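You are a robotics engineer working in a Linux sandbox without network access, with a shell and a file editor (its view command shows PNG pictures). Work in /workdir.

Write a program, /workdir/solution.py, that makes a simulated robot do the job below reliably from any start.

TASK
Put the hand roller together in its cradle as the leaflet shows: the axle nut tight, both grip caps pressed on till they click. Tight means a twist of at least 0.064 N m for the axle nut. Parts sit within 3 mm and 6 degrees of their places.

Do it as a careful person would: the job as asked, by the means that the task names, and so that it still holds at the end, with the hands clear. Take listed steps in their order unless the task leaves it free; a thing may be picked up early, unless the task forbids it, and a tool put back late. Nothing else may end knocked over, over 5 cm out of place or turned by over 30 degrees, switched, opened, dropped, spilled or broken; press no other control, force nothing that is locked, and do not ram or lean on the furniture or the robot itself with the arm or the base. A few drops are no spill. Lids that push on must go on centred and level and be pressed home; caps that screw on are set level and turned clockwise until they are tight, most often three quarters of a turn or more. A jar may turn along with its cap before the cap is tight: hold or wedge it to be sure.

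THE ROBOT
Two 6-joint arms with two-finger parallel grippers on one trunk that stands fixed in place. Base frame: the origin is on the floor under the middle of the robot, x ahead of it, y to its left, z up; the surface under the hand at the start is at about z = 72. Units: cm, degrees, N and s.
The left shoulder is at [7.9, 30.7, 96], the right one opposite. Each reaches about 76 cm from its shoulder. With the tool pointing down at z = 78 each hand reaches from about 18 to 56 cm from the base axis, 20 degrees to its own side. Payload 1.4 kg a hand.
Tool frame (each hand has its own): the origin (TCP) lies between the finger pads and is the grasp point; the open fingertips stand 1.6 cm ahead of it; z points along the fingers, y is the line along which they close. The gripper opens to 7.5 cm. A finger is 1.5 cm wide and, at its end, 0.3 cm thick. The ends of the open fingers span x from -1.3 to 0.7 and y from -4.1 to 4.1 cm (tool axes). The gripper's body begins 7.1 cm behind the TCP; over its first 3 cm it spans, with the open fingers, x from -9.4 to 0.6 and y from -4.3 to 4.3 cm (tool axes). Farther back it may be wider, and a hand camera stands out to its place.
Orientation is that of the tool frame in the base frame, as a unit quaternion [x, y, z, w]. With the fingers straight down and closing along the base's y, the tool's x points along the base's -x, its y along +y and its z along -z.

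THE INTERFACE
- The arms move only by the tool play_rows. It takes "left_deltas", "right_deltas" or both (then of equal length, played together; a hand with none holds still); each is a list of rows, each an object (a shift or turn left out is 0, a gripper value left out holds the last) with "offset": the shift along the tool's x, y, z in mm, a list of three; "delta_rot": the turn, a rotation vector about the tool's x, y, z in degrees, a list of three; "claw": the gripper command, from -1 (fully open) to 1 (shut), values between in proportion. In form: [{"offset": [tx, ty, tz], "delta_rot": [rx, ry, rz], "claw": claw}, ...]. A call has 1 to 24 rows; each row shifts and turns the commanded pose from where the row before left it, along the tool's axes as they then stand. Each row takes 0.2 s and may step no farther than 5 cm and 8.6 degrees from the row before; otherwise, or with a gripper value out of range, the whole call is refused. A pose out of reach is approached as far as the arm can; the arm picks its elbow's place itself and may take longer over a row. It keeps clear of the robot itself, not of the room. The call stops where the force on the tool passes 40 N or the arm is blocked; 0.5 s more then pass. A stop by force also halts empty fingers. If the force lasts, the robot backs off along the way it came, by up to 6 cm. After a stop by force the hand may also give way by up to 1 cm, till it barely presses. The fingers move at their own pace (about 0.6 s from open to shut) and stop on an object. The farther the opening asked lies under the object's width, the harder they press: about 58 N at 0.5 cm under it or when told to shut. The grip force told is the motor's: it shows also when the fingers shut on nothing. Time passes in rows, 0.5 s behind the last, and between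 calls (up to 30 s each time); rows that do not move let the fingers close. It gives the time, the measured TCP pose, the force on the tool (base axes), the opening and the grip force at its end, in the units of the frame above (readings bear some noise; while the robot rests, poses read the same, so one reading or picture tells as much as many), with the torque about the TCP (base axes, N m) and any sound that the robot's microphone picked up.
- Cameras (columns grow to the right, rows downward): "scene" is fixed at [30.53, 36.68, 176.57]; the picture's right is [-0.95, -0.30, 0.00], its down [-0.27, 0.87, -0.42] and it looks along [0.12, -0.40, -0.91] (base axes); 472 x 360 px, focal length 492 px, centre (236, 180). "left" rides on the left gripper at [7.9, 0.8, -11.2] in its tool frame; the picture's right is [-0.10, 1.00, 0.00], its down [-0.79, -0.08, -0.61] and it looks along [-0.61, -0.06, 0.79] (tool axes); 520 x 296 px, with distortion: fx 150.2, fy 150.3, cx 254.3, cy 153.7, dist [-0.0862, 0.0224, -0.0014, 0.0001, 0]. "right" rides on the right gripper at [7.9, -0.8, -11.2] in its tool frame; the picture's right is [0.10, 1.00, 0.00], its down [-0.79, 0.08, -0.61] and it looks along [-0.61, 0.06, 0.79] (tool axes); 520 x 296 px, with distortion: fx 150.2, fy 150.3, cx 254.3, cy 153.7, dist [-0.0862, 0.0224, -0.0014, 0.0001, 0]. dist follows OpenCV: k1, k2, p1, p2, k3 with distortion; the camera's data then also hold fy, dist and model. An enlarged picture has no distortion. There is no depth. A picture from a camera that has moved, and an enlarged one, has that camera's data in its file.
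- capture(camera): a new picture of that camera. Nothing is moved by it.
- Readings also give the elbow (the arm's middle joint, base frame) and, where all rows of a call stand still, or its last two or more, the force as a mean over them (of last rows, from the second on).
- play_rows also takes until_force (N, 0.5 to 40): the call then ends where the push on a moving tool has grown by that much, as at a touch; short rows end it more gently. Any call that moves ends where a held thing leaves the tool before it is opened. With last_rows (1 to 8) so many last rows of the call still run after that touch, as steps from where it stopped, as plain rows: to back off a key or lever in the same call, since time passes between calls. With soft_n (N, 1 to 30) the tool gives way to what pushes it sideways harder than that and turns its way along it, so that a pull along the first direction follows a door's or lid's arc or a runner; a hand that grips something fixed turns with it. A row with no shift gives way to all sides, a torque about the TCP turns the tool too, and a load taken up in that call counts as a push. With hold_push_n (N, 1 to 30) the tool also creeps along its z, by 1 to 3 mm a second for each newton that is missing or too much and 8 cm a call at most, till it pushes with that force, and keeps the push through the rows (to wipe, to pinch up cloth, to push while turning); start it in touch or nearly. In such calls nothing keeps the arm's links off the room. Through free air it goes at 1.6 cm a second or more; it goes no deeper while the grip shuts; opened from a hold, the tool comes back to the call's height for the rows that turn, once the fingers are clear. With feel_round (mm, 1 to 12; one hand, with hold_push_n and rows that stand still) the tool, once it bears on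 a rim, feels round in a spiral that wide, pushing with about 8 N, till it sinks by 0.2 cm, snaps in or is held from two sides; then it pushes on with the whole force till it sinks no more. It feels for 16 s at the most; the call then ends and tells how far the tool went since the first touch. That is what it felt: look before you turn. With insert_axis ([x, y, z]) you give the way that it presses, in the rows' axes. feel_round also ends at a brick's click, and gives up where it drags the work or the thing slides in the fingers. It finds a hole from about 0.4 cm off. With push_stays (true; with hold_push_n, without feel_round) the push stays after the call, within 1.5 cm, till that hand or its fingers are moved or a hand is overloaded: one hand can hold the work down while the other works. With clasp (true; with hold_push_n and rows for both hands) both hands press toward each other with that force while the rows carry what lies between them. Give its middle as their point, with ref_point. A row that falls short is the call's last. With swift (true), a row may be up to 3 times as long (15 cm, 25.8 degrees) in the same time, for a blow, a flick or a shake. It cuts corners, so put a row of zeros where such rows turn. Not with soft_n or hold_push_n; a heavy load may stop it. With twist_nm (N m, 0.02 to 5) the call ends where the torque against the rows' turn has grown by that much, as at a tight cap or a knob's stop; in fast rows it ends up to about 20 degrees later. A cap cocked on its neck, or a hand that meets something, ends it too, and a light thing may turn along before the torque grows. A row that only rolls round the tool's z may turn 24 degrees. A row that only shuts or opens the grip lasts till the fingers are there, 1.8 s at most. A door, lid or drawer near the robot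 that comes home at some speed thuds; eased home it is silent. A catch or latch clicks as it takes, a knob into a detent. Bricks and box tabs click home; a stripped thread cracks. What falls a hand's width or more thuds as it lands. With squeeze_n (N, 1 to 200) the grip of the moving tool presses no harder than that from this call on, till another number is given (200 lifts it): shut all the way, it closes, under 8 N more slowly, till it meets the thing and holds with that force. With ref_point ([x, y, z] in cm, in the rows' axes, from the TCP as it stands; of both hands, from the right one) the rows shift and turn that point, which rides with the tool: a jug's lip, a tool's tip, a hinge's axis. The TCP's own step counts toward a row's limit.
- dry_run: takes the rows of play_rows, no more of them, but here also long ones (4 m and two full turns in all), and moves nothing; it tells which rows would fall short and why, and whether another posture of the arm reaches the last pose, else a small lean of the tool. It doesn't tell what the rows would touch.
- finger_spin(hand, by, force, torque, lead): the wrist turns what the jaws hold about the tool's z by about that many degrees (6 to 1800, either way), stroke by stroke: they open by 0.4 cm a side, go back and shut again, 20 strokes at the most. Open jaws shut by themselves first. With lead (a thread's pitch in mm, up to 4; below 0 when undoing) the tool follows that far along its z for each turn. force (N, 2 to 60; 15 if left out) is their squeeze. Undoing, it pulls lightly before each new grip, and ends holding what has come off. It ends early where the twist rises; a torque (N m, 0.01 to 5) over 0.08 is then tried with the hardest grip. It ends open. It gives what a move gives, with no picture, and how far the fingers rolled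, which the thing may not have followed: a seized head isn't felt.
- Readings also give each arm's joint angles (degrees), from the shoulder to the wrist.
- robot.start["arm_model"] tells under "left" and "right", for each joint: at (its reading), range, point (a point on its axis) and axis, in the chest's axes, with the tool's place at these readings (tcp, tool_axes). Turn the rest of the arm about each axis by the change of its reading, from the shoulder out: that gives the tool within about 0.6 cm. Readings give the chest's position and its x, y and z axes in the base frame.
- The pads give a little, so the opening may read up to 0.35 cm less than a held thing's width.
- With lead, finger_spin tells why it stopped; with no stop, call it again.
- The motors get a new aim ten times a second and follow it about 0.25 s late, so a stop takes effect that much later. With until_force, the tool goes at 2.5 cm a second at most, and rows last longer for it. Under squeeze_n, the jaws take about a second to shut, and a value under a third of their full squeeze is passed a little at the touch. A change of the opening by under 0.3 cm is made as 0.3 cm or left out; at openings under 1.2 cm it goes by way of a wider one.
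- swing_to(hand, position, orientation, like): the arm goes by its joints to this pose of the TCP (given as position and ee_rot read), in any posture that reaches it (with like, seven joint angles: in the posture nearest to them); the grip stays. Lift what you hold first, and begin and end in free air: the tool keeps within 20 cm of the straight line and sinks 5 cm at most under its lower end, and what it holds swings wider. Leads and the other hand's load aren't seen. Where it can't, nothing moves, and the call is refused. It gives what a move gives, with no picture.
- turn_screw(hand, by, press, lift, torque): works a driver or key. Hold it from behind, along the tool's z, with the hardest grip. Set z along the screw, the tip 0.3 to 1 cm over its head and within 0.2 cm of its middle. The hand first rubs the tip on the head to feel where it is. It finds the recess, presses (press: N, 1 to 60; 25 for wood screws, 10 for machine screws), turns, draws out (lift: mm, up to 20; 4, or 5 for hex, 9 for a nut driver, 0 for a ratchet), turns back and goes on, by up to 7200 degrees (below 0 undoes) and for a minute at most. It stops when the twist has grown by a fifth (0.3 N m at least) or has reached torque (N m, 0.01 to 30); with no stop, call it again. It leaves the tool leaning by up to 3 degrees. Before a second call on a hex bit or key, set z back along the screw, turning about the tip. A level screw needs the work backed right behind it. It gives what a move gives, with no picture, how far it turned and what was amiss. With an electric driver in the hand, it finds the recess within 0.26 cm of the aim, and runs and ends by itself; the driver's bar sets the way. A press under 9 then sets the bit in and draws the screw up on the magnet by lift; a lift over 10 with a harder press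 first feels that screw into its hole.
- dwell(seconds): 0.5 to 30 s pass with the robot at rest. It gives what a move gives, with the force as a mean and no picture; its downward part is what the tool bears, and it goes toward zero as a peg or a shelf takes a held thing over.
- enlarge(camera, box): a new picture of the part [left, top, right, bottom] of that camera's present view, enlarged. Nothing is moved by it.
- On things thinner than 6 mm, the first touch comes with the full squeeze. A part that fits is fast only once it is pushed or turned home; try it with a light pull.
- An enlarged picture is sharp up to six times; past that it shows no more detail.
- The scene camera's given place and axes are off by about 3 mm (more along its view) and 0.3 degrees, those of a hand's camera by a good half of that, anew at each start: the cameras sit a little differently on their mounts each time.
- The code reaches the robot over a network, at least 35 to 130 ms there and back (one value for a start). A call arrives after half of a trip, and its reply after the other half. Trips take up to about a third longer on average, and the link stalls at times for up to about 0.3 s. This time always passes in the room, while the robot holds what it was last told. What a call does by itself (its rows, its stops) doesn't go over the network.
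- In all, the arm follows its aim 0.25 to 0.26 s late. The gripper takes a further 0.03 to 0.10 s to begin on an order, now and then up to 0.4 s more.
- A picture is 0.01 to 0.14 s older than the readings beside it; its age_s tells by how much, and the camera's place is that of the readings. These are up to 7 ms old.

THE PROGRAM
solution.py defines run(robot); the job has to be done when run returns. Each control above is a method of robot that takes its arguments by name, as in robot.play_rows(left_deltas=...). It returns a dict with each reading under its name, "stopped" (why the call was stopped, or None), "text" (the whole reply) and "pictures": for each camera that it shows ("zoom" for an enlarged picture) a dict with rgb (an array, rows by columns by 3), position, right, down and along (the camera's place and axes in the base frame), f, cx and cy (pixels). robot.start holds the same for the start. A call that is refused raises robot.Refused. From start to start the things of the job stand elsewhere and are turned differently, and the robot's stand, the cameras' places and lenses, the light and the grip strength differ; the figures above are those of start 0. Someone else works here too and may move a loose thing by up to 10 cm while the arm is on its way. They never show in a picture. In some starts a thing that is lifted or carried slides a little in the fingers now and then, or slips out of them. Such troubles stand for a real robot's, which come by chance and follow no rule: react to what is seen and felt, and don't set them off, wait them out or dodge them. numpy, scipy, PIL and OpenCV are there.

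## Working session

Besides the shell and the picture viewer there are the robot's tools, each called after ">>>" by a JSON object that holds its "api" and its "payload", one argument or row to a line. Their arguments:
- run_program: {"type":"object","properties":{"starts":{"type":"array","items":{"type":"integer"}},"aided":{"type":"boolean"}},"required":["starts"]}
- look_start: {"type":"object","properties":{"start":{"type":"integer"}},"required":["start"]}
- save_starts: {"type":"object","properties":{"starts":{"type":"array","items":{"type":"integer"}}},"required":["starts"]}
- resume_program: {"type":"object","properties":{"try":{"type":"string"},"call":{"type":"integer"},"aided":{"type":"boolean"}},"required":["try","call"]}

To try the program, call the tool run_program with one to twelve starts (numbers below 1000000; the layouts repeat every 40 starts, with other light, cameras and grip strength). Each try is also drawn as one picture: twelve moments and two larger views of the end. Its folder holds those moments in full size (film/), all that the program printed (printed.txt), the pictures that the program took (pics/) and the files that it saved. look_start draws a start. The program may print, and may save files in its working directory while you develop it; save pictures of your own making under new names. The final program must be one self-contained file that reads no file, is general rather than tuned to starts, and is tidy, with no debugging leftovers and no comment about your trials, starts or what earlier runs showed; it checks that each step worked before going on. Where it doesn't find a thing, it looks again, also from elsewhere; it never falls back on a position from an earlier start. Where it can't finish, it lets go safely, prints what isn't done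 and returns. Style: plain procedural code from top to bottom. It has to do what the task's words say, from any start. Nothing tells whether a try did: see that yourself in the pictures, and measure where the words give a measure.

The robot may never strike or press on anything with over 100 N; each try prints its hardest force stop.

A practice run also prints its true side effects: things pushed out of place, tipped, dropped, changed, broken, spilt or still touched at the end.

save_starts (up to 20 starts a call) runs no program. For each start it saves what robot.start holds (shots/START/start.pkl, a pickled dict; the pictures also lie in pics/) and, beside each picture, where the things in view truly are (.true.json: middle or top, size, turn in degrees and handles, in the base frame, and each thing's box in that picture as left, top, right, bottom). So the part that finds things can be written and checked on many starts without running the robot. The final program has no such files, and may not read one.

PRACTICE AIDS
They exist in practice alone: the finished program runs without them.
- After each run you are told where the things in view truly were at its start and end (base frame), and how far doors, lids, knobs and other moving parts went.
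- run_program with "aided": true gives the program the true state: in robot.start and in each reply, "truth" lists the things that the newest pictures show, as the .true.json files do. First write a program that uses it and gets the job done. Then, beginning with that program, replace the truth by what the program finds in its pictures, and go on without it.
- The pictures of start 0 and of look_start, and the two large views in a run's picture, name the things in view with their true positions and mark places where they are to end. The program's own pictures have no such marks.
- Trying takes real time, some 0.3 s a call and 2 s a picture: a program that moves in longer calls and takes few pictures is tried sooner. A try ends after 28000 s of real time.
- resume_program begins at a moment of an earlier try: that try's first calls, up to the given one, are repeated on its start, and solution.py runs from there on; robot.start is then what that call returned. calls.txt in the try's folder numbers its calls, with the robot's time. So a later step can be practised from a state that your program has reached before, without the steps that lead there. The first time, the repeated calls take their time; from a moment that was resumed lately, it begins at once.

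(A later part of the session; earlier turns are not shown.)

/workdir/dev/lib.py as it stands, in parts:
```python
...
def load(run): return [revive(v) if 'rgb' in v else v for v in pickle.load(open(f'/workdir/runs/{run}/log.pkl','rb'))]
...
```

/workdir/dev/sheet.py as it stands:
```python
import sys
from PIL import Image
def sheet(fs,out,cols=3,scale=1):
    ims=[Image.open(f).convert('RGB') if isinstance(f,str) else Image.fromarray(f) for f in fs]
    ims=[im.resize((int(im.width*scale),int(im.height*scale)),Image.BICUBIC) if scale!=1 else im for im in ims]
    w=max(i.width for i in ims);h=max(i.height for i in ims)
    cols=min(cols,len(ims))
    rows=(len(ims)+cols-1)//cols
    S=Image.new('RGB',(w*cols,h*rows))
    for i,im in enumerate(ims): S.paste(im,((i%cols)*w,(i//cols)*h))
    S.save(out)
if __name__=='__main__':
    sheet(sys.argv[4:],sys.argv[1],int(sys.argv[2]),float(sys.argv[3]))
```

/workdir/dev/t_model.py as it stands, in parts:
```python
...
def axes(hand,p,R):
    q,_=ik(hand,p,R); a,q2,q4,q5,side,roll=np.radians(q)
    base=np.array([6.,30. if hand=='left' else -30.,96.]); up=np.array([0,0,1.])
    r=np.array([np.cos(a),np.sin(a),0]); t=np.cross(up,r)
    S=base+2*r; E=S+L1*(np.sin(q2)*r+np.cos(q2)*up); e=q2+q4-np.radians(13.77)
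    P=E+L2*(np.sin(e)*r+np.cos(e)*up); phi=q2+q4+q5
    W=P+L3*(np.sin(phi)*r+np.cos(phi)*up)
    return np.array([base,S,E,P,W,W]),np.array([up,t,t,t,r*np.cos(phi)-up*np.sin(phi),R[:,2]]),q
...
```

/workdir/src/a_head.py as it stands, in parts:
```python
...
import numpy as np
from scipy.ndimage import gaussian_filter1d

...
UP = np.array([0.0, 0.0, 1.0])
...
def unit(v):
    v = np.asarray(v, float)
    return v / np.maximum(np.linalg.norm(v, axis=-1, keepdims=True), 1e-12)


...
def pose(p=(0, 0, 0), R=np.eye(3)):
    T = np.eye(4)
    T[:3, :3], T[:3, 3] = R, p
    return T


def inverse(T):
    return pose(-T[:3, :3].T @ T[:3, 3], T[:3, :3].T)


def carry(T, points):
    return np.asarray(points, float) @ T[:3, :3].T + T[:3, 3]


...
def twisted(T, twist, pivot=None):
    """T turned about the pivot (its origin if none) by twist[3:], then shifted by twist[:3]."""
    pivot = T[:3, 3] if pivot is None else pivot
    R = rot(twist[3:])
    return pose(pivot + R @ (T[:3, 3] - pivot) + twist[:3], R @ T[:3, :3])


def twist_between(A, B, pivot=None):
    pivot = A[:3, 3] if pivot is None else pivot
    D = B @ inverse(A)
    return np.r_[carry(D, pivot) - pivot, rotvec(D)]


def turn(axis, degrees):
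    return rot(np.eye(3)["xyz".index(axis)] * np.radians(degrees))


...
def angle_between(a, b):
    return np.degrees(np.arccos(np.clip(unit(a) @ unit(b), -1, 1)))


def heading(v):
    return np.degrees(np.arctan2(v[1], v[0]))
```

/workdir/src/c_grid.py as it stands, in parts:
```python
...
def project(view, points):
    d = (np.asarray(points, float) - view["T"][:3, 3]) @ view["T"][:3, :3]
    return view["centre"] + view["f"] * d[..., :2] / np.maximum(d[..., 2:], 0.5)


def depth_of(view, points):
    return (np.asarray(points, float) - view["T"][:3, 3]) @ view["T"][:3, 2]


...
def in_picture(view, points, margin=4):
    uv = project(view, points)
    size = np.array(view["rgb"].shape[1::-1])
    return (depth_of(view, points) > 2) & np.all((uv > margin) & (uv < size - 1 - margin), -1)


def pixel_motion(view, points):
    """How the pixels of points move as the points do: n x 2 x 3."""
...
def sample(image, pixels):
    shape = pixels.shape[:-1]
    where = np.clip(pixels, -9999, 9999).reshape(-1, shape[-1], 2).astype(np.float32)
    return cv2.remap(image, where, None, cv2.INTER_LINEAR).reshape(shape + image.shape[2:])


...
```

View /workdir/pics/a.png

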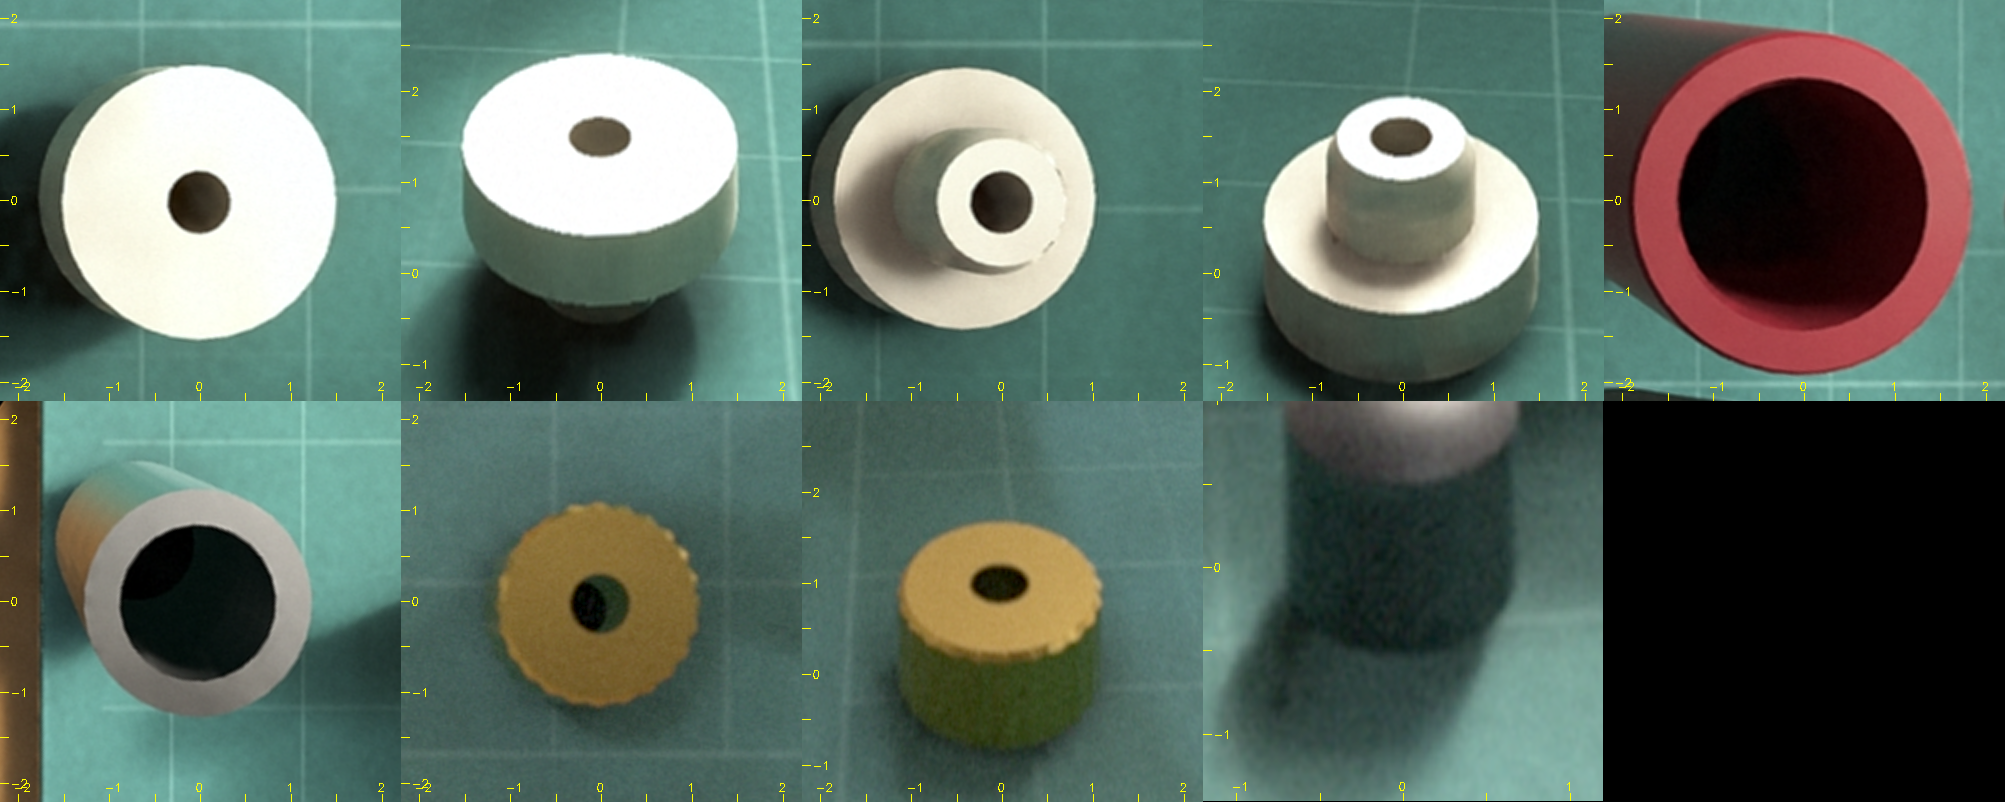

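View /workdir/pics/b.png

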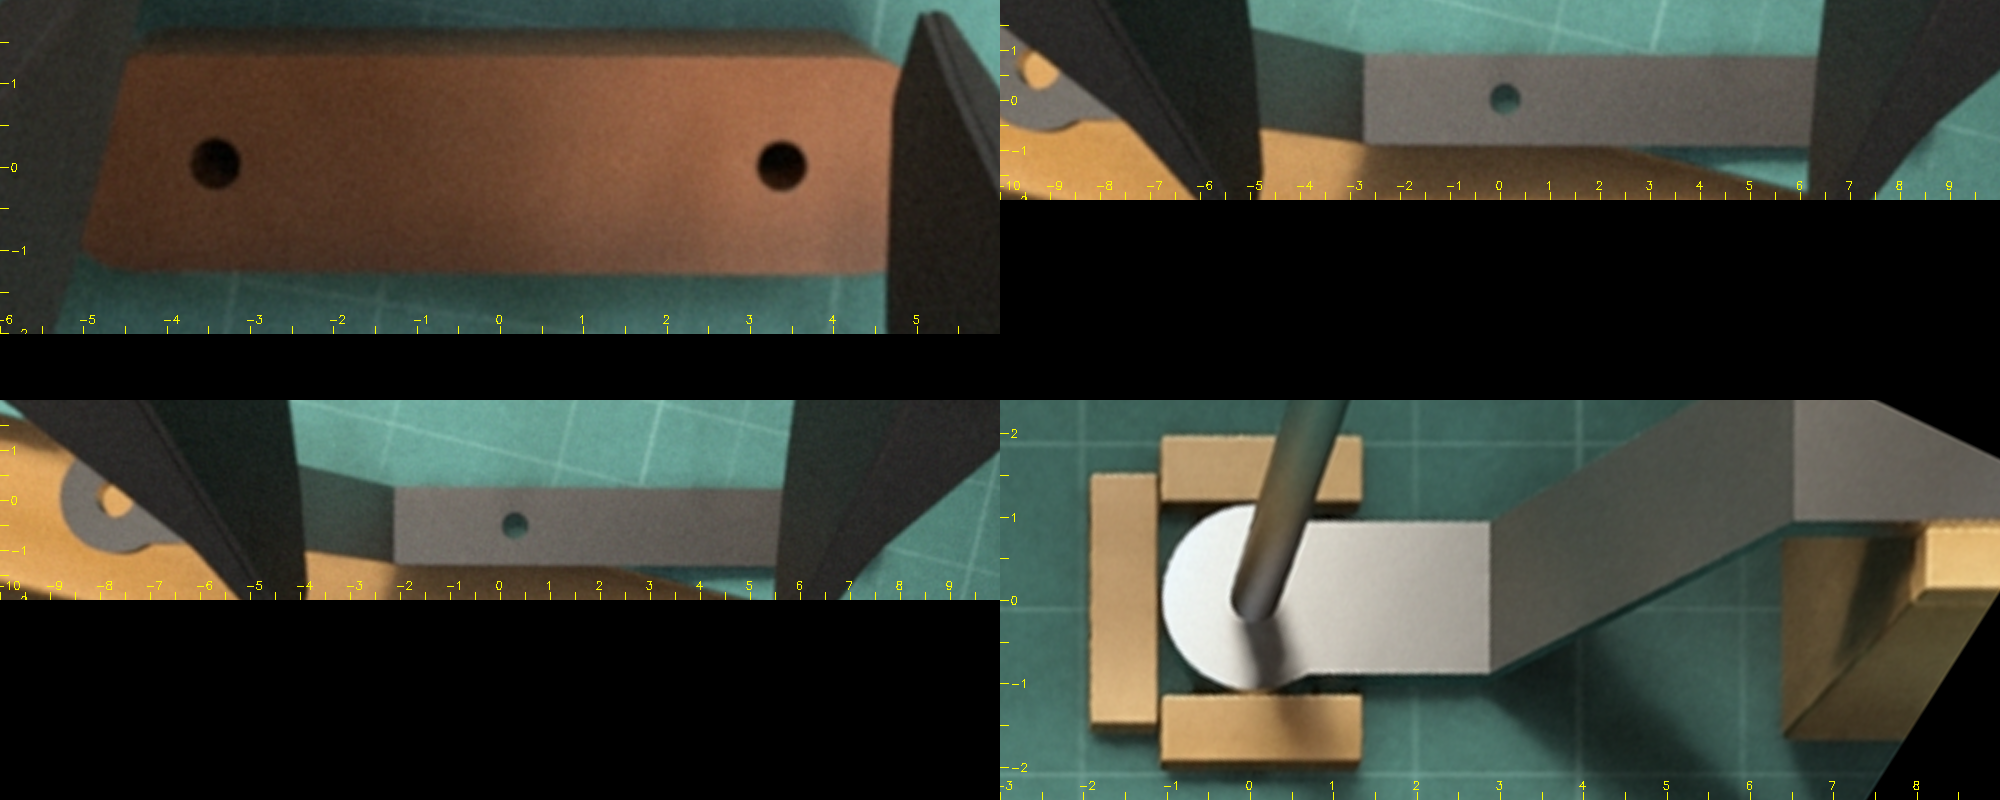

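```bash
cd /workdir/src; sed -i 's/^from scipy.ndimage import gaussian_filter1d$/from scipy.ndimage import gaussian_filter1d\nfrom scipy.spatial import ConvexHull/' a_head.py
cat > d_shapes.py <<'EOF'
# ---------------------------------------------------------------- shapes
# A shape has convex solids (their planes), edges (points and tangents), round
# posts (x, y, radius, bottom, top) and a skin of points for keeping clear of it.

def planes_of(points):
    return np.unique(np.round(ConvexHull(np.array(points, float)).equations, 5), axis=0)


def ring(radius, z, x=0.0, y=0.0, first=0, last=360, n=24):
    angles = np.radians(np.linspace(first, last, n + 1))
    return np.c_[x + radius * np.cos(angles), y + radius * np.sin(angles), np.full(n + 1, z)]


def brick(x, y, z):
    return np.array([(a, b, c) for a in x for b in y for c in z], float)


def drum(radius, bottom, top, x=0.0, y=0.0):
    return np.r_[ring(radius, bottom, x, y), ring(radius, top, x, y)]


def along_lines(lines, spacing):
    points, tangents = [], []
    for corners in lines:
        corners = np.array(corners, float)
        run = np.r_[0, np.cumsum(np.linalg.norm(np.diff(corners, axis=0), axis=1))]
        n = int(np.ceil(run[-1] / spacing)) + 4
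        at = [np.stack([np.interp((np.arange(n) + 0.5) * run[-1] / n + d, run, c) for c in corners.T], 1) for d in (-0.03, 0, 0.03)]
        points.append(at[1])
        tangents.append(unit(at[2] - at[0]))
    return np.concatenate(points), np.concatenate(tangents)


def skin_of(corners, spacing=0.45):
    hull, points = ConvexHull(corners), []
    for a, b, c in corners[hull.simplices]:
        n = int(np.ceil(2 * max(np.linalg.norm(b - a), np.linalg.norm(c - a), np.linalg.norm(c - b)) / spacing))
        i, j = np.triu_indices(n + 1)
        points.append(a + np.outer(i / n, b - a) + np.outer(1 - j / n, c - a))
    points = np.concatenate(points)
    return points[np.unique(np.round(points / spacing), axis=0, return_index=True)[1]]


def make_shape(solids, lines, posts=(), spacing=0.16):
    solids = [np.array(s, float) for s in solids] + [drum(r, z0, z1, x, y) for x, y, r, z0, z1 in posts]
    corners = np.concatenate(solids)
    return dict(solids=[planes_of(s) for s in solids], edges=along_lines(lines, spacing), posts=posts, corners=corners,
                skin=np.concatenate([skin_of(s) for s in solids]), middle=(corners.min(0) + corners.max(0)) / 2)


def turned_shape(sections, rims, solids=(), spacing=0.16):
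    return make_shape(solids, [ring(r, z, n=72) for r, z in rims], [(0, 0, *s) for s in sections], spacing)


def grip_shape():
    def outline(z):
        arcs = [ring(0.7, z, x, y, a, a + 90, 6) for x, y, a in ((4.5, 0.6, 0), (-4.5, 0.6, 90), (-4.5, -0.6, 180), (4.5, -0.6, 270))]
        return np.concatenate(arcs + [arcs[0][:1]])
    holes = [ring(0.3, z, x) for x in (-3.4, 3.4) for z in (0, 2.2)]
    return make_shape([np.r_[outline(0), outline(2.2)]], [outline(0), outline(2.2)] + holes, spacing=0.25)


def strip_shape(head, handle, holes=(), posts=()):
    """A cranked steel strip along x with its head at x = 0; head and handle are the heights of its underside."""
    lines, solids = [], []
    for dz in (0, 0.2):
        side = np.array([(0.63, 0.9, head + dz), (2.9, 0.9, head + dz), (5.0, 0.9, handle + dz), (15.6, 0.9, handle + dz)])
        lines += [side, side * [1, -1, 1], ring(1.1, head + dz, 0, 0, 55, 305), ring(0.9, handle + dz, 15.6, 0, -90, 90)]
        lines += [[p, p * [1, -1, 1]] for p in side[1:3]]
        lines += [ring(r, (handle if x else head) + dz, x) for x, r in holes]
    solids += [drum(1.1, head, head + 0.2), brick((0, 2.9), (-0.9, 0.9), (head, head + 0.2)),
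               np.r_[brick([2.9], (-0.9, 0.9), (head, head + 0.2)), brick([5.0], (-0.9, 0.9), (handle, handle + 0.2))],
               np.r_[brick([5.0], (-0.9, 0.9), (handle, handle + 0.2)), drum(0.9, handle, handle + 0.2, 15.6)]]
    return make_shape(solids, lines, posts, spacing=0.25)


def fixtures_shape():
    """The cradle and the three rests that stand on the mat."""
    blocks = [((3.5, 7.5), (-10.2, -0.4), (0, 3.55)), ((4.0, 7.0), (-11.2, -10.4), (0, 3.9)),
              ((3.55, 7.45), (4.7, 7.9), (0, 0.2)), ((-10.3, -7.7), (5.3, 6.1), (0, 4.0)),
              ((-10.3, -7.7), (0.0, 0.8), (0, 0.8)), ((-10.3, -7.7), (-8.4, -7.6), (0, 0.8))]
    return make_shape([brick(*b) for b in blocks], [[(0, 0, -1), (0, 1, -1)]])


PIN_AT = (7.8, 14.6)
AXLE_TOP, PIN_TOP = 10.15, 6.8
SHAPES = dict(
    bush=turned_shape([(1.5, 0, 0.7), (0.8, 0.7, 1.35)], [(1.5, 0), (1.5, 0.7), (0.8, 0.7), (0.7, 1.5), (0.345, 0), (0.345, 1.5)],
                      [drum(0.7, 1.35, 1.5)]),
    core=turned_shape([(1.25, 0, 7)], [(r, z) for r in (1.25, 0.85) for z in (0, 7)]),
    sleeve=turned_shape([(1.9, 0, 7)], [(r, z) for r in (1.87, 1.38) for z in (0, 7)], spacing=0.2),
    nut=turned_shape([(1.1, 0, 1)], [(r, z) for r in (1.08, 0.31) for z in (0, 1)], spacing=0.12),
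    cap=turned_shape([(0.7, 0, 1.0)], [(0.7, 0), (0.7, 1.0), (0.25, 0)], [drum(0.4, 1.0, 1.2)], spacing=0.1),
    grip=grip_shape(),
    arm=strip_shape(3.2, 0, holes=[(0, 0.35)] + [(x, 0.3) for x in PIN_AT]),
    frame=strip_shape(0, 3.2, posts=[(0, 0, 0.3, 0.2, AXLE_TOP - 0.15)] + [(x, 0, 0.25, 3.4, PIN_TOP - 0.3) for x in PIN_AT]),
    fixtures=fixtures_shape())

FINGER = [np.r_[brick((-0.65, 0.55), (0, 0.17), [1.6]), brick([0.55], (0, 0.72), [-1.2]), brick([-3.85], (0, 0.5), [-1.2])],
          np.r_[brick([0.55], (0, 0.72), [-1.2]), brick([-3.85], (0, 0.5), [-1.2]), brick([-9.4], (0, 1.2), [-4.4]),
                brick((-9.4, 0.55), (0, 2.35), (-5.3, -7.1))]]
PALM = [brick((-9.4, 0.6), (-5, 5), (-10, -6.3)), brick((-7.6, -1.2), (-3.2, 3.2), (-21, -10)),
        brick((-1.2, 7), (-1.4, 1.4), (-13.5, -11.3)), brick((6.3, 10), (-2.5, 2.5), (-14, -10))]
FINGER_PLANES, PALM_PLANES = [planes_of(s) for s in FINGER], [planes_of(s) for s in PALM]


def hand_corners(width):
    finger = np.concatenate(FINGER) + [0, width / 2, 0]
    return np.concatenate([finger, finger * [1, -1, 1]] + PALM)


def hand_solids(width):
    finger = [p - np.outer(p[:, 1], [0, 0, 0, width / 2]) for p in FINGER_PLANES]
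    return finger + [p * [1, -1, 1, 1] for p in finger] + PALM_PLANES[:1]


def distance_to(solids, points):
    """Roughly how far points lie outside the solids."""
    return np.min([(points @ p[:, :3].T + p[:, 3]).max(-1) for p in solids], 0)


def hidden_by(solids, T, points, eye, grow):
    """Which points the solids, standing at T and grown a little, hide from the eye."""
    points, eye = carry(inverse(T), points), carry(inverse(T), eye)
    hidden = np.zeros(len(points), bool)
    for planes in solids:
        a = points @ planes[:, :3].T + planes[:, 3] - grow
        slope = planes[:, :3] @ eye + planes[:, 3] - grow - a
        t = -a / np.where(np.abs(slope) < 1e-9, 1e-9, slope)
        hidden |= np.maximum(np.where(slope < 0, t, -9).max(1), 0) < np.minimum(np.where(slope >= 0, t, 9).min(1), 1)
    return hidden


def unhidden(view, points, others):
    eye = view["T"][:3, 3]
    seen = in_picture(view, points) & ~hidden_by(hand_solids(view["width"]), view["tool"], points, eye, 0.07)
    for kind, T in others:
        if seen.any():
            seen[seen] = ~hidden_by(SHAPES[kind]["solids"], T, points[seen], eye, 0.03)
    return seen


def own_edges(shape, eye):
    """The edges and outlines of a shape that face an eye given in its own frame."""
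    points, tangents = [shape["edges"][0]], [shape["edges"][1]]
    for x, y, radius, bottom, top in shape["posts"]:
        towards = eye[:2] - [x, y]
        half = np.arccos(min(radius / max(np.linalg.norm(towards), 1e-6), 1))
        z = np.linspace(bottom + 0.08, top - 0.08, int(min((top - bottom) / 0.12, 24)) + 2)
        for angle in np.arctan2(towards[1], towards[0]) + np.array([-half, half]):
            points.append(np.c_[0 * z + x + radius * np.cos(angle), 0 * z + y + radius * np.sin(angle), z])
            tangents.append(np.tile(UP, (len(z), 1)))
    points, tangents = np.concatenate(points), np.concatenate(tangents)
    facing_eye = ~hidden_by(shape["solids"], np.eye(4), points, eye, -0.02)
    return points[facing_eye], tangents[facing_eye]


# ---------------------------------------------------------------- fitting shapes to pictures

def tones(view):
    if "tones" not in view:
        view["tones"] = cv2.GaussianBlur(np.log(view["rgb"].astype(np.float32) + 25), (0, 0), 0.7)
    return view["tones"]


def shown_edges(view, shape, T, others):
    """Edge points in the shape's frame that the view shows, with their normals in the picture."""
    points, tangents = own_edges(shape, carry(inverse(T), view["T"][:3, 3]))
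    seen = unhidden(view, carry(T, points), others) if "width" in view else in_picture(view, carry(T, points))
    points, tangents = points[seen], tangents[seen]
    along = np.einsum("nij,nj->ni", pixel_motion(view, carry(T, points)), tangents @ T[:3, :3].T)
    return points, unit(along[:, ::-1] * [-1, 1])


def edge_profiles(view, pixels, normals, reach):
    """Edge strength across each point, in steps of half a pixel."""
    offsets = np.arange(-np.ceil(reach) - 1.5, np.ceil(reach) + 1.6, 0.5)
    across = pixels[:, None] + offsets[:, None] * normals[:, None]
    sideways = normals[:, None, ::-1] * [-1, 1]
    colour = sum(sample(tones(view), across + s * sideways) for s in (-1.5, 0, 1.5)) / 3
    return offsets[2:-2], np.linalg.norm(colour[:, 4:] - colour[:, :-4], axis=2)


def edge_marks(view, shape, T, others, reach):
    points, normals = shown_edges(view, shape, T, others)
    if len(points) < 5:
        return None
    pixels = project(view, carry(T, points))
    offsets, strength = edge_profiles(view, pixels, normals, reach)
    a, b, c = strength[:, :-2], strength[:, 1:-1], strength[:, 2:]
    liking = np.where((b >= a) & (b > c), np.sqrt(np.minimum(b, 0.6)) * np.exp(-(offsets[1:-1] / reach) ** 2), 0)
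    n, k = np.arange(len(points)), liking.argmax(1)
    a, b, c = a[n, k], b[n, k], c[n, k]
    shift = offsets[1:-1][k] + 0.25 * (a - c) / np.minimum(a - 2 * b + c, -1e-9)
    weight = np.clip((b - 0.06) / 0.2, 0, 1) * (liking[n, k] > 0)
    return points, normals, pixels + normals * np.clip(shift, -50, 50)[:, None], weight


def fit_shape(views, shape, T, spread, others=(), reach=0.2, expected=None):
    """Pose that lays a shape's edges on the pictures, the share of edges found, and the covariance.

    spread is the covariance of a twist about the shape's middle, round the expected pose."""
    expected = T if expected is None else expected
    prior, share, H = np.linalg.inv(spread), 0.0, np.zeros((6, 6))
    for stage in (1.0, 0.55, 0.3, 0.0):
        sets = []
        for view in views:
            pixels_per_cm = view["f"] / max(depth_of(view, carry(T, shape["middle"])), 5)
            window = max(stage * reach * pixels_per_cm, 1.8)
            marks = edge_marks(view, shape, T, others, window)
            sets += [] if marks is None else [(view, window, *marks)]
        if not sets:
            break
        for k in range(3):
            pivot, H, b, hits = carry(T, shape["middle"]), np.zeros((6, 6)), np.zeros(6), []
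            for view, window, points, normals, found, weight in sets:
                placed = carry(T, points)
                miss = np.sum((found - project(view, placed)) * normals, 1)
                g = np.einsum("ni,nij->nj", normals, pixel_motion(view, placed))
                A = np.c_[g, np.cross(placed - pivot, g)]
                w = weight / (1 + (miss / max(window / (1.5 + k), 1.0)) ** 2) ** 2 / 0.5 ** 2 * min(1, 30 / len(points))
                H, b = H + A.T @ (A * w[:, None]), b + A.T @ (w * miss)
                hits.append((weight > 0.15) & (np.abs(miss) < 1.2))
            T = twisted(T, np.linalg.solve(H + prior, b - prior @ twist_between(expected, T, pivot)), pivot)
            share = np.concatenate(hits).mean()
    return T, share, np.linalg.inv(H + prior)


def spread_of(shift, degrees, axes=np.eye(3)):
    """Covariance of a twist with these deviations along and about the given axes."""
    R = np.kron(np.eye(2), axes)
    return R @ np.diag(np.r_[np.ones(3) * shift, np.ones(3) * np.radians(degrees)] ** 2) @ R.T


EOF
cat >> ../dev/lib.py <<'EOF'
def draw(v,things,s=2,others=(),hand=False,crop=None):
    im=cv2.resize(v['rgb'],None,fx=s,fy=s,interpolation=cv2.INTER_CUBIC); im=(255*(im/255.)**0.75).astype(np.uint8)
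    P=[]
    for kind,T in things:
        sh=SHAPES[kind] if isinstance(kind,str) else kind
        pts,_=shown_edges(v,sh,T,others); P.append(carry(T,pts))
    if hand: P.append(carry(v['tool'],hand_corners(v['width'])))
    for u in (project(v,np.concatenate(P))+0.5)*s-0.5:
        if abs(u).max()<5000: cv2.circle(im,tuple(int(round(x)) for x in u),0 if s<2 else 1,(255,0,255),-1)
    if crop:
        c=((project(v,np.concatenate(P)).mean(0) if len(np.concatenate(P)) else np.array([260,148]))*s).astype(int); w,h=crop
        x=np.clip(c[0]-w//2,0,im.shape[1]-w);y=np.clip(c[1]-h//2,0,im.shape[0]-h); im=im[y:y+h,x:x+w]
    return im
def show(T): return '%s tilt %.1f yaw %.1f'%(T[:3,3],angle_between(T[:3,2],UP),heading(T[:3,0]))
EOF
cd ../dev; python3 - <<'EOF'
import time;t=time.time()
from lib import *
print(time.time()-t,{k:(len(s['skin']),len(s['edges'][0])) for k,s in SHAPES.items()})
L=load('008_start1')
o=np.array([47.5,8,72.6]);ims=[]
def at(p,z=0,R=np.eye(3)): return pose([p[0]-o[0],p[1]-o[1],z],R)
cases=[('bush',at([51,32],1.5,turn('x',180)),[28,30]),('bush',at([51.7,24.2]),[32,34]),('sleeve',at([44,13.7]),[36]),('core',at([32.5,14.5]),[38]),('nut',at([45.3,-28.3]),[44,46]),('cap',at([43.5,1.1]),[48,50]),
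 ('grip',at([42.4,-18.8],0,turn('z',99)),[40,42]),('arm',at([31.3,-3.3],0,turn('z',-76))@pose([-7.7,0,0]),[52,51]),('frame',pose([5.5,6,0],turn('z',-90)),[3,7,11,15,19,23])]
for kind,T,ids in cases:
    for sel in [[i] for i in ids]+[ids]:
        t=time.time()
        F,share,cov=fit_shape([L[i] for i in sel],SHAPES[kind],T,spread_of(0.3,3),[('fixtures',np.eye(4))] if kind!='frame' else [])
        print(kind,sel,'d mm',(F[:3,3]-T[:3,3])*10,'deg',np.degrees(twist_between(T,F)[3:]),'share %.2f'%share,'sd',np.sqrt(np.diag(cov))[:3]*10,'%.2fs'%(time.time()-t))
    ims.append(draw(L[ids[0]],[(kind,F)],2,crop=(640,400)))
sheet(ims,'../pics/a.png',3)
EOF
```

```text
1.6519317626953125 {'bush': (169, 230), 'core': (434, 184), 'sleeve': (618, 222), 'nut': (66, 164), 'cap': (56, 116), 'grip': (582, 256), 'arm': (323, 486), 'frame': (595, 412), 'fixtures': (1462, 11)}
bush [28] d mm [-0.9  -0.08  0.61] deg [ 0.05 -0.31  0.23] share 0.96 sd [0.35 0.05 0.24] 0.01s
bush [30] d mm [-0.45 -0.16  0.6 ] deg [ 0.09 -0.3   0.19] share 0.95 sd [0.17 0.06 0.31] 0.02s
bush [28, 30] d mm [-0.3  -0.16  0.21] deg [ 0.06 -0.52 -0.22] share 0.96 sd [0.05 0.03 0.06] 0.02s
bush [32] d mm [-0.66 -0.19  0.51] deg [ 0.05 -0.4  -0.04] share 0.93 sd [0.39 0.05 0.27] 0.02s
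bush [34] d mm [-0.39 -0.18  0.64] deg [ 0.02 -0.38 -0.03] share 0.91 sd [0.16 0.04 0.33] 0.02s
bush [32, 34] d mm [-0.15 -0.22  0.18] deg [ 0.03 -0.58  0.56] share 0.92 sd [0.06 0.02 0.07] 0.03s
sleeve [36] d mm [-0.29 -0.52 -0.9 ] deg [ 0.06  0.39 -0.21] share 0.94 sd [0.11 0.06 0.3 ] 0.01s
sleeve [36] d mm [-0.29 -0.52 -0.9 ] deg [ 0.06  0.39 -0.21] share 0.94 sd [0.11 0.06 0.3 ] 0.01s
core [38] d mm [-0.25 -0.15  0.3 ] deg [-0.02 -0.05 -0.02] share 0.95 sd [0.05 0.06 0.4 ] 0.01s
core [38] d mm [-0.25 -0.15  0.3 ] deg [-0.02 -0.05 -0.02] share 0.95 sd [0.05 0.06 0.4 ] 0.01s
nut [44] d mm [ 0.95 -0.24 -0.69] deg [-0.54  0.43 -0.08] share 0.86 sd [0.58 0.05 0.4 ] 0.01s
nut [46] d mm [ 0.92 -0.05  2.4 ] deg [  2.26 -10.    -0.02] share 0.89 sd [0.13 0.06 0.61] 0.01s
nut [44, 46] d mm [-0.18 -0.41  0.07] deg [-1.19  0.54  0.1 ] share 0.78 sd [0.06 0.03 0.07] 0.02s
cap [48] d mm [ 1.06 -0.06 -0.75] deg [-0.3  -0.79  0.01] share 0.93 sd [0.65 0.08 0.44] 0.01s
cap [50] d mm [ 0.9  -0.01 -2.02] deg [ 0.09 -0.5   0.01] share 0.96 sd [0.32 0.05 0.61] 0.01s
cap [48, 50] d mm [-0.16 -0.16  0.07] deg [-0.1  -0.91 -3.87] share 0.92 sd [0.08 0.03 0.08] 0.02s
grip [40] d mm [ 0.97 -0.16 -0.18] deg [ 0.48 -1.05  0.37] share 0.95 sd [0.45 0.17 0.29] 0.01s
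grip [42] d mm [-0.31  0.14  0.65] deg [ 1.13 -0.27 -0.02] share 0.96 sd [0.11 0.15 0.45] 0.01s
grip [40, 42] d mm [-0.14 -0.08  0.44] deg [ 0.03 -0.72 -0.28] share 0.95 sd [0.05 0.1  0.06] 0.02s
arm [52] d mm [ 0.66  0.49 -0.75] deg [-0.21 -0.46 -0.36] share 0.98 sd [0.18 0.39 0.75] 0.01s
arm [51] d mm [ 0.42  0.79 -1.01] deg [ 0.5   0.41 -0.17] share 1.00 sd [0.31 0.7  1.27] 0.01s
arm [52, 51] d mm [ 0.6   0.59 -0.7 ] deg [ 0.14 -0.25 -0.29] share 0.99 sd [0.17 0.36 0.67] 0.03s
frame [3] d mm [ 1.63 -0.75 -1.08] deg [-0.26 -1.41 -0.21] share 0.79 sd [0.49 0.33 0.67] 0.02s
frame [7] d mm [-0.38  0.36  0.86] deg [ 0.14 -0.    0.03] share 0.92 sd [0.25 1.09 0.92] 0.02s
frame [11] d mm [-0.14  0.18  1.07] deg [ 0.52 -0.67  0.44] share 0.80 sd [0.57 0.1  0.59] 0.02s
frame [15] d mm [-0.01  0.01  0.93] deg [ 0.34 -0.51  0.16] share 0.74 sd [0.33 0.11 0.25] 0.02s
frame [19] d mm [-0.1   0.18  0.43] deg [-0.11 -0.54  0.12] share 0.78 sd [0.5  0.68 1.07] 0.02s
frame [23] d mm [ 0.49 -0.46 -0.16] deg [-0.47 -1.39  0.16] share 0.87 sd [0.34 0.23 0.56] 0.02s
frame [3, 7, 11, 15, 19, 23] d mm [-0.14 -0.    0.93] deg [ 0.26 -0.21  0.09] share 0.80 sd [0.06 0.05 0.08] 0.10s
```

View /workdir/pics/a.png

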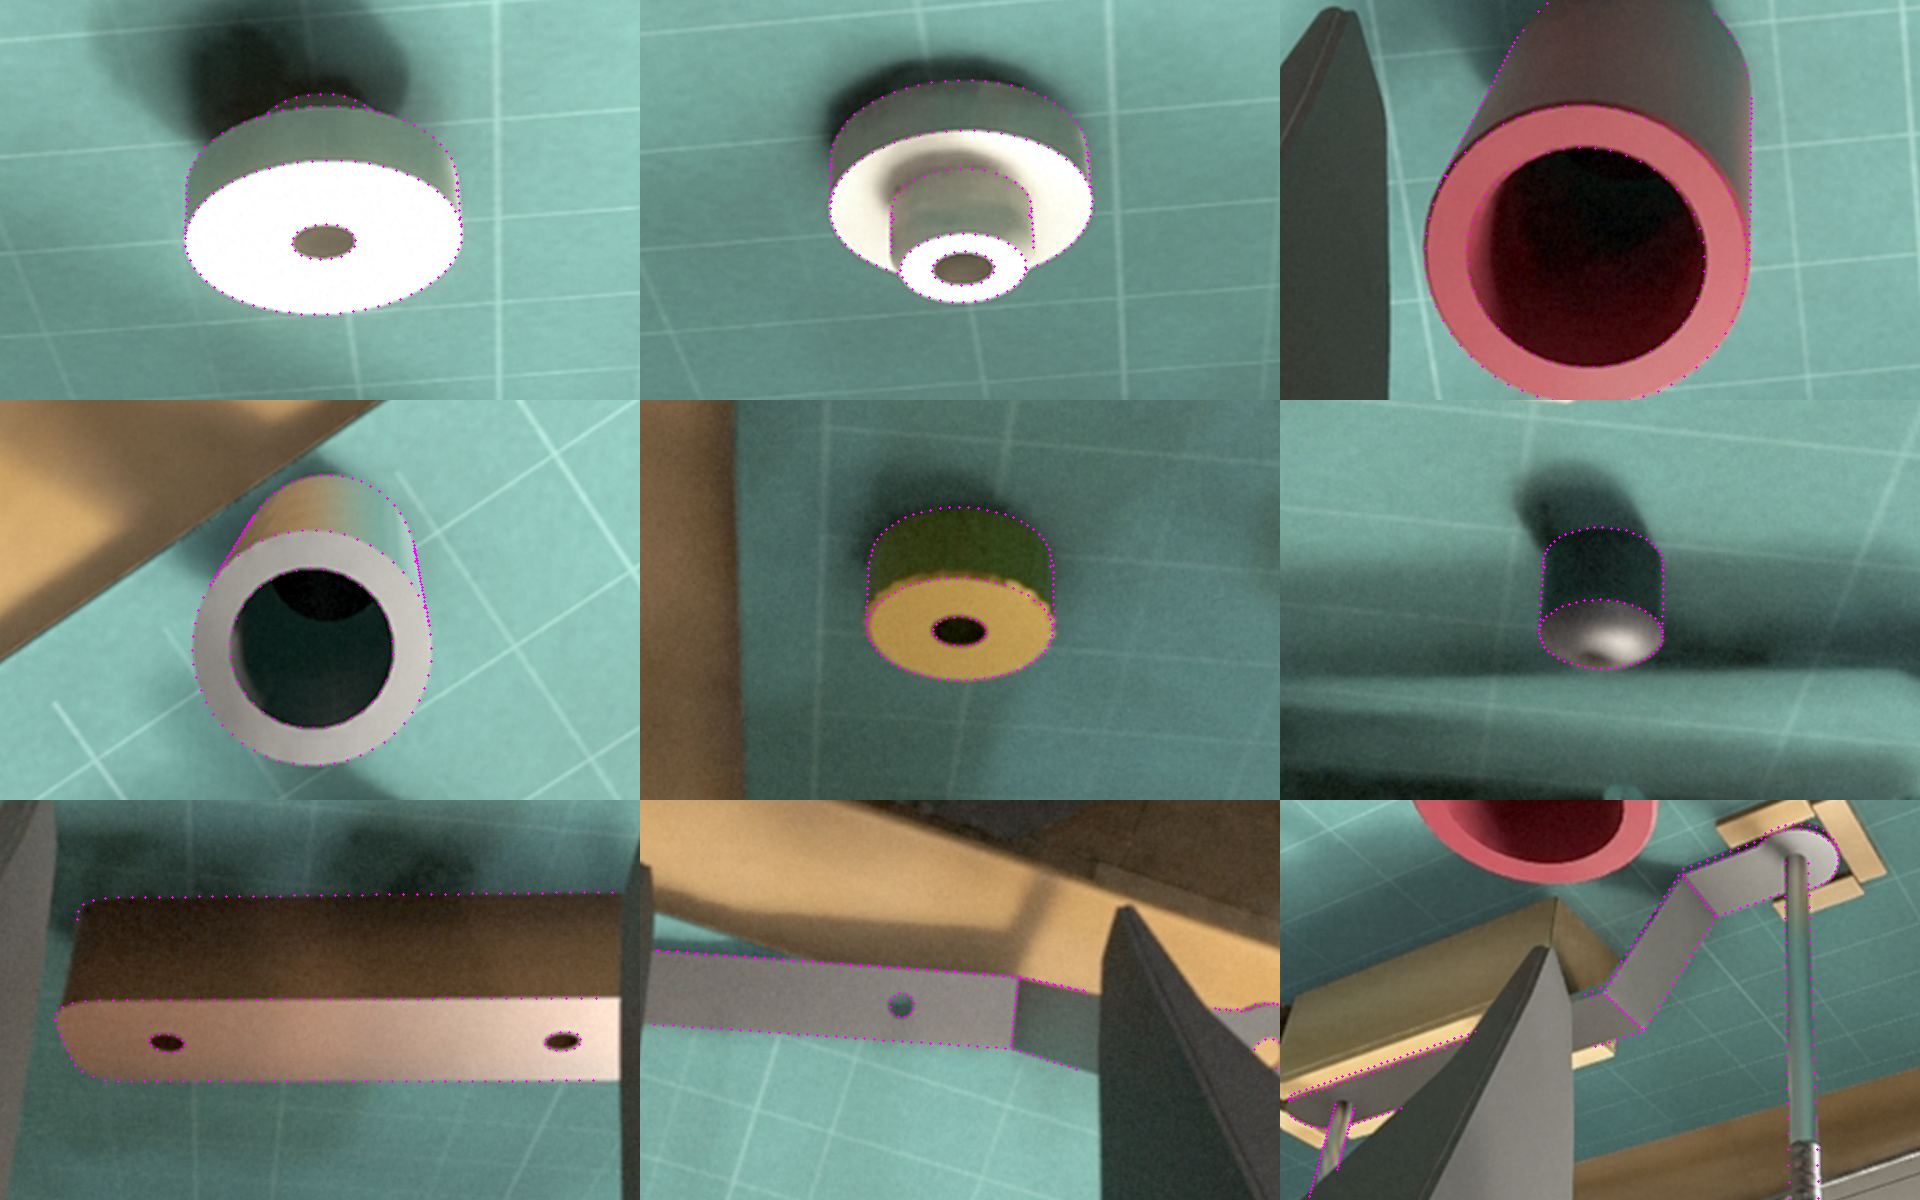

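```bash
cd /workdir/dev; python3 - <<'EOF'
from lib import *
L=load('008_start1')
V=L[2:27]
T0=pose([5.5,6,0],turn('z',-90))
def part(name,lines,posts=(),T=T0,views=V,oth=[('sleeve',pose([-3.5,5.7,0]))],deg=0.01):
    sh=make_shape([brick((0,.01),(0,.01),(-1,-1.01))],lines,posts,0.08); sh['middle']=np.concatenate([np.array(l,float) for l in lines]).mean(0)
    F,share,cov=fit_shape(views,sh,T,spread_of(0.3,deg),oth,reach=0.15)
    print(name,'at',carry(F,sh['middle']).round(3).tolist(),np.degrees(twist_between(T,F)[3:]),'share %.2f'%share,np.sqrt(np.diag(cov))[:3]*10)
part('axle top',[ring(.2,10.15)],[(0,0,.3,8.9,9.9)])
part('axle low',[ring(.3,0.2,first=90,last=270)],[(0,0,.3,0.3,2.5)])
for x in PIN_AT:
    part('pin top',[ring(.13,6.8,x)],[(x,0,.25,3.6,6.3)])
part('head',[ring(1.1,.2,0,0,55,305),[(.7,.9,.2),(2.9,.9,.2),(2.9,-.9,.2),(.7,-.9,.2)]])
part('handle',[[(6.3,.9,3.4),(5,.9,3.4),(5,-.9,3.4),(6.3,-.9,3.4)]])
part('tail',[ring(.9,3.4,15.6,0,-80,80)])
def rect(x,y,z): return [[(x[0],y[0],z),(x[1],y[0],z),(x[1],y[1],z),(x[0],y[1],z),(x[0],y[0],z)]]
I=np.eye(4)
part('wall near',rect((3.55,4.35),(4.7,7.1),0.3),T=I)
part('wall end',rect((4,7),(7.15,7.95),0.3),T=I)
part('rail near',rect((3.75,4.55),(-10.2,-0.4),3.4),T=I)
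part('rail far',rect((6.45,7.25),(-10.2,-0.4),3.4),T=I)
W=[v for v in L if v['tag'] in('boot','cap_w','arm_w','core_w','grip_w')]
ims=[draw(v,[(make_shape([],[*rect(b[0],b[1],b[2][1]),*rect(b[0],b[1],0)],[(0,0,.1,-2,-1)]),I) for b in [((3.75, 7.25), (-10.2, -0.4), (0, 3.4)), ((4.0, 7.0), (-11.4, -10.6), (0, 3.9)),((-10.3, -7.7), (2.6, 3.4), (0, 4.0)),((-10.3, -7.7), (-2.4, -1.6), (0, 0.8)), ((-10.3, -7.7), (-10.9, -10.1), (0, 0.8))]],1.8) for v in (L[0],L[1],L[14],L[18])]
sheet(ims,'../pics/a.png',2)
EOF
```

```text
axle top at [5.46, 5.991, 10.189] [ 0. -0.  0.] share 0.88 [0.03 0.02 0.03]
axle low at [5.476, 6.156, 0.335] [-0. -0.  0.] share 0.93 [0.03 0.02 0.07]
pin top at [5.476, -1.837, 6.822] [ 0. -0.  0.] share 0.87 [0.02 0.02 0.04]
pin top at [5.486, -8.635, 6.819] [0. 0. 0.] share 0.83 [0.03 0.04 0.05]
head at [5.491, 6.126, 0.289] [ 0. -0.  0.] share 0.88 [0.04 0.03 0.05]
handle at [5.456, 0.329, 3.446] [ 0. -0. -0.] share 0.91 [0.03 0.02 0.04]
tail at [5.484, -10.247, 3.418] [ 0. -0. -0.] share 0.83 [0.05 0.08 0.05]
wall near at [3.856, 5.646, 0.274] [-0.  0.  0.] share 0.98 [0.03 0.03 0.04]
wall end at [5.19, 7.458, 0.267] [-0.  0.  0.] share 0.98 [0.04 0.02 0.04]
rail near at [3.992, -6.224, 3.522] [-0.  0.  0.] share 0.78 [0.03 0.04 0.05]
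rail far at [6.766, -6.282, 3.383] [ 0.  0. -0.] share 0.65 [0.05 0.06 0.06]
```

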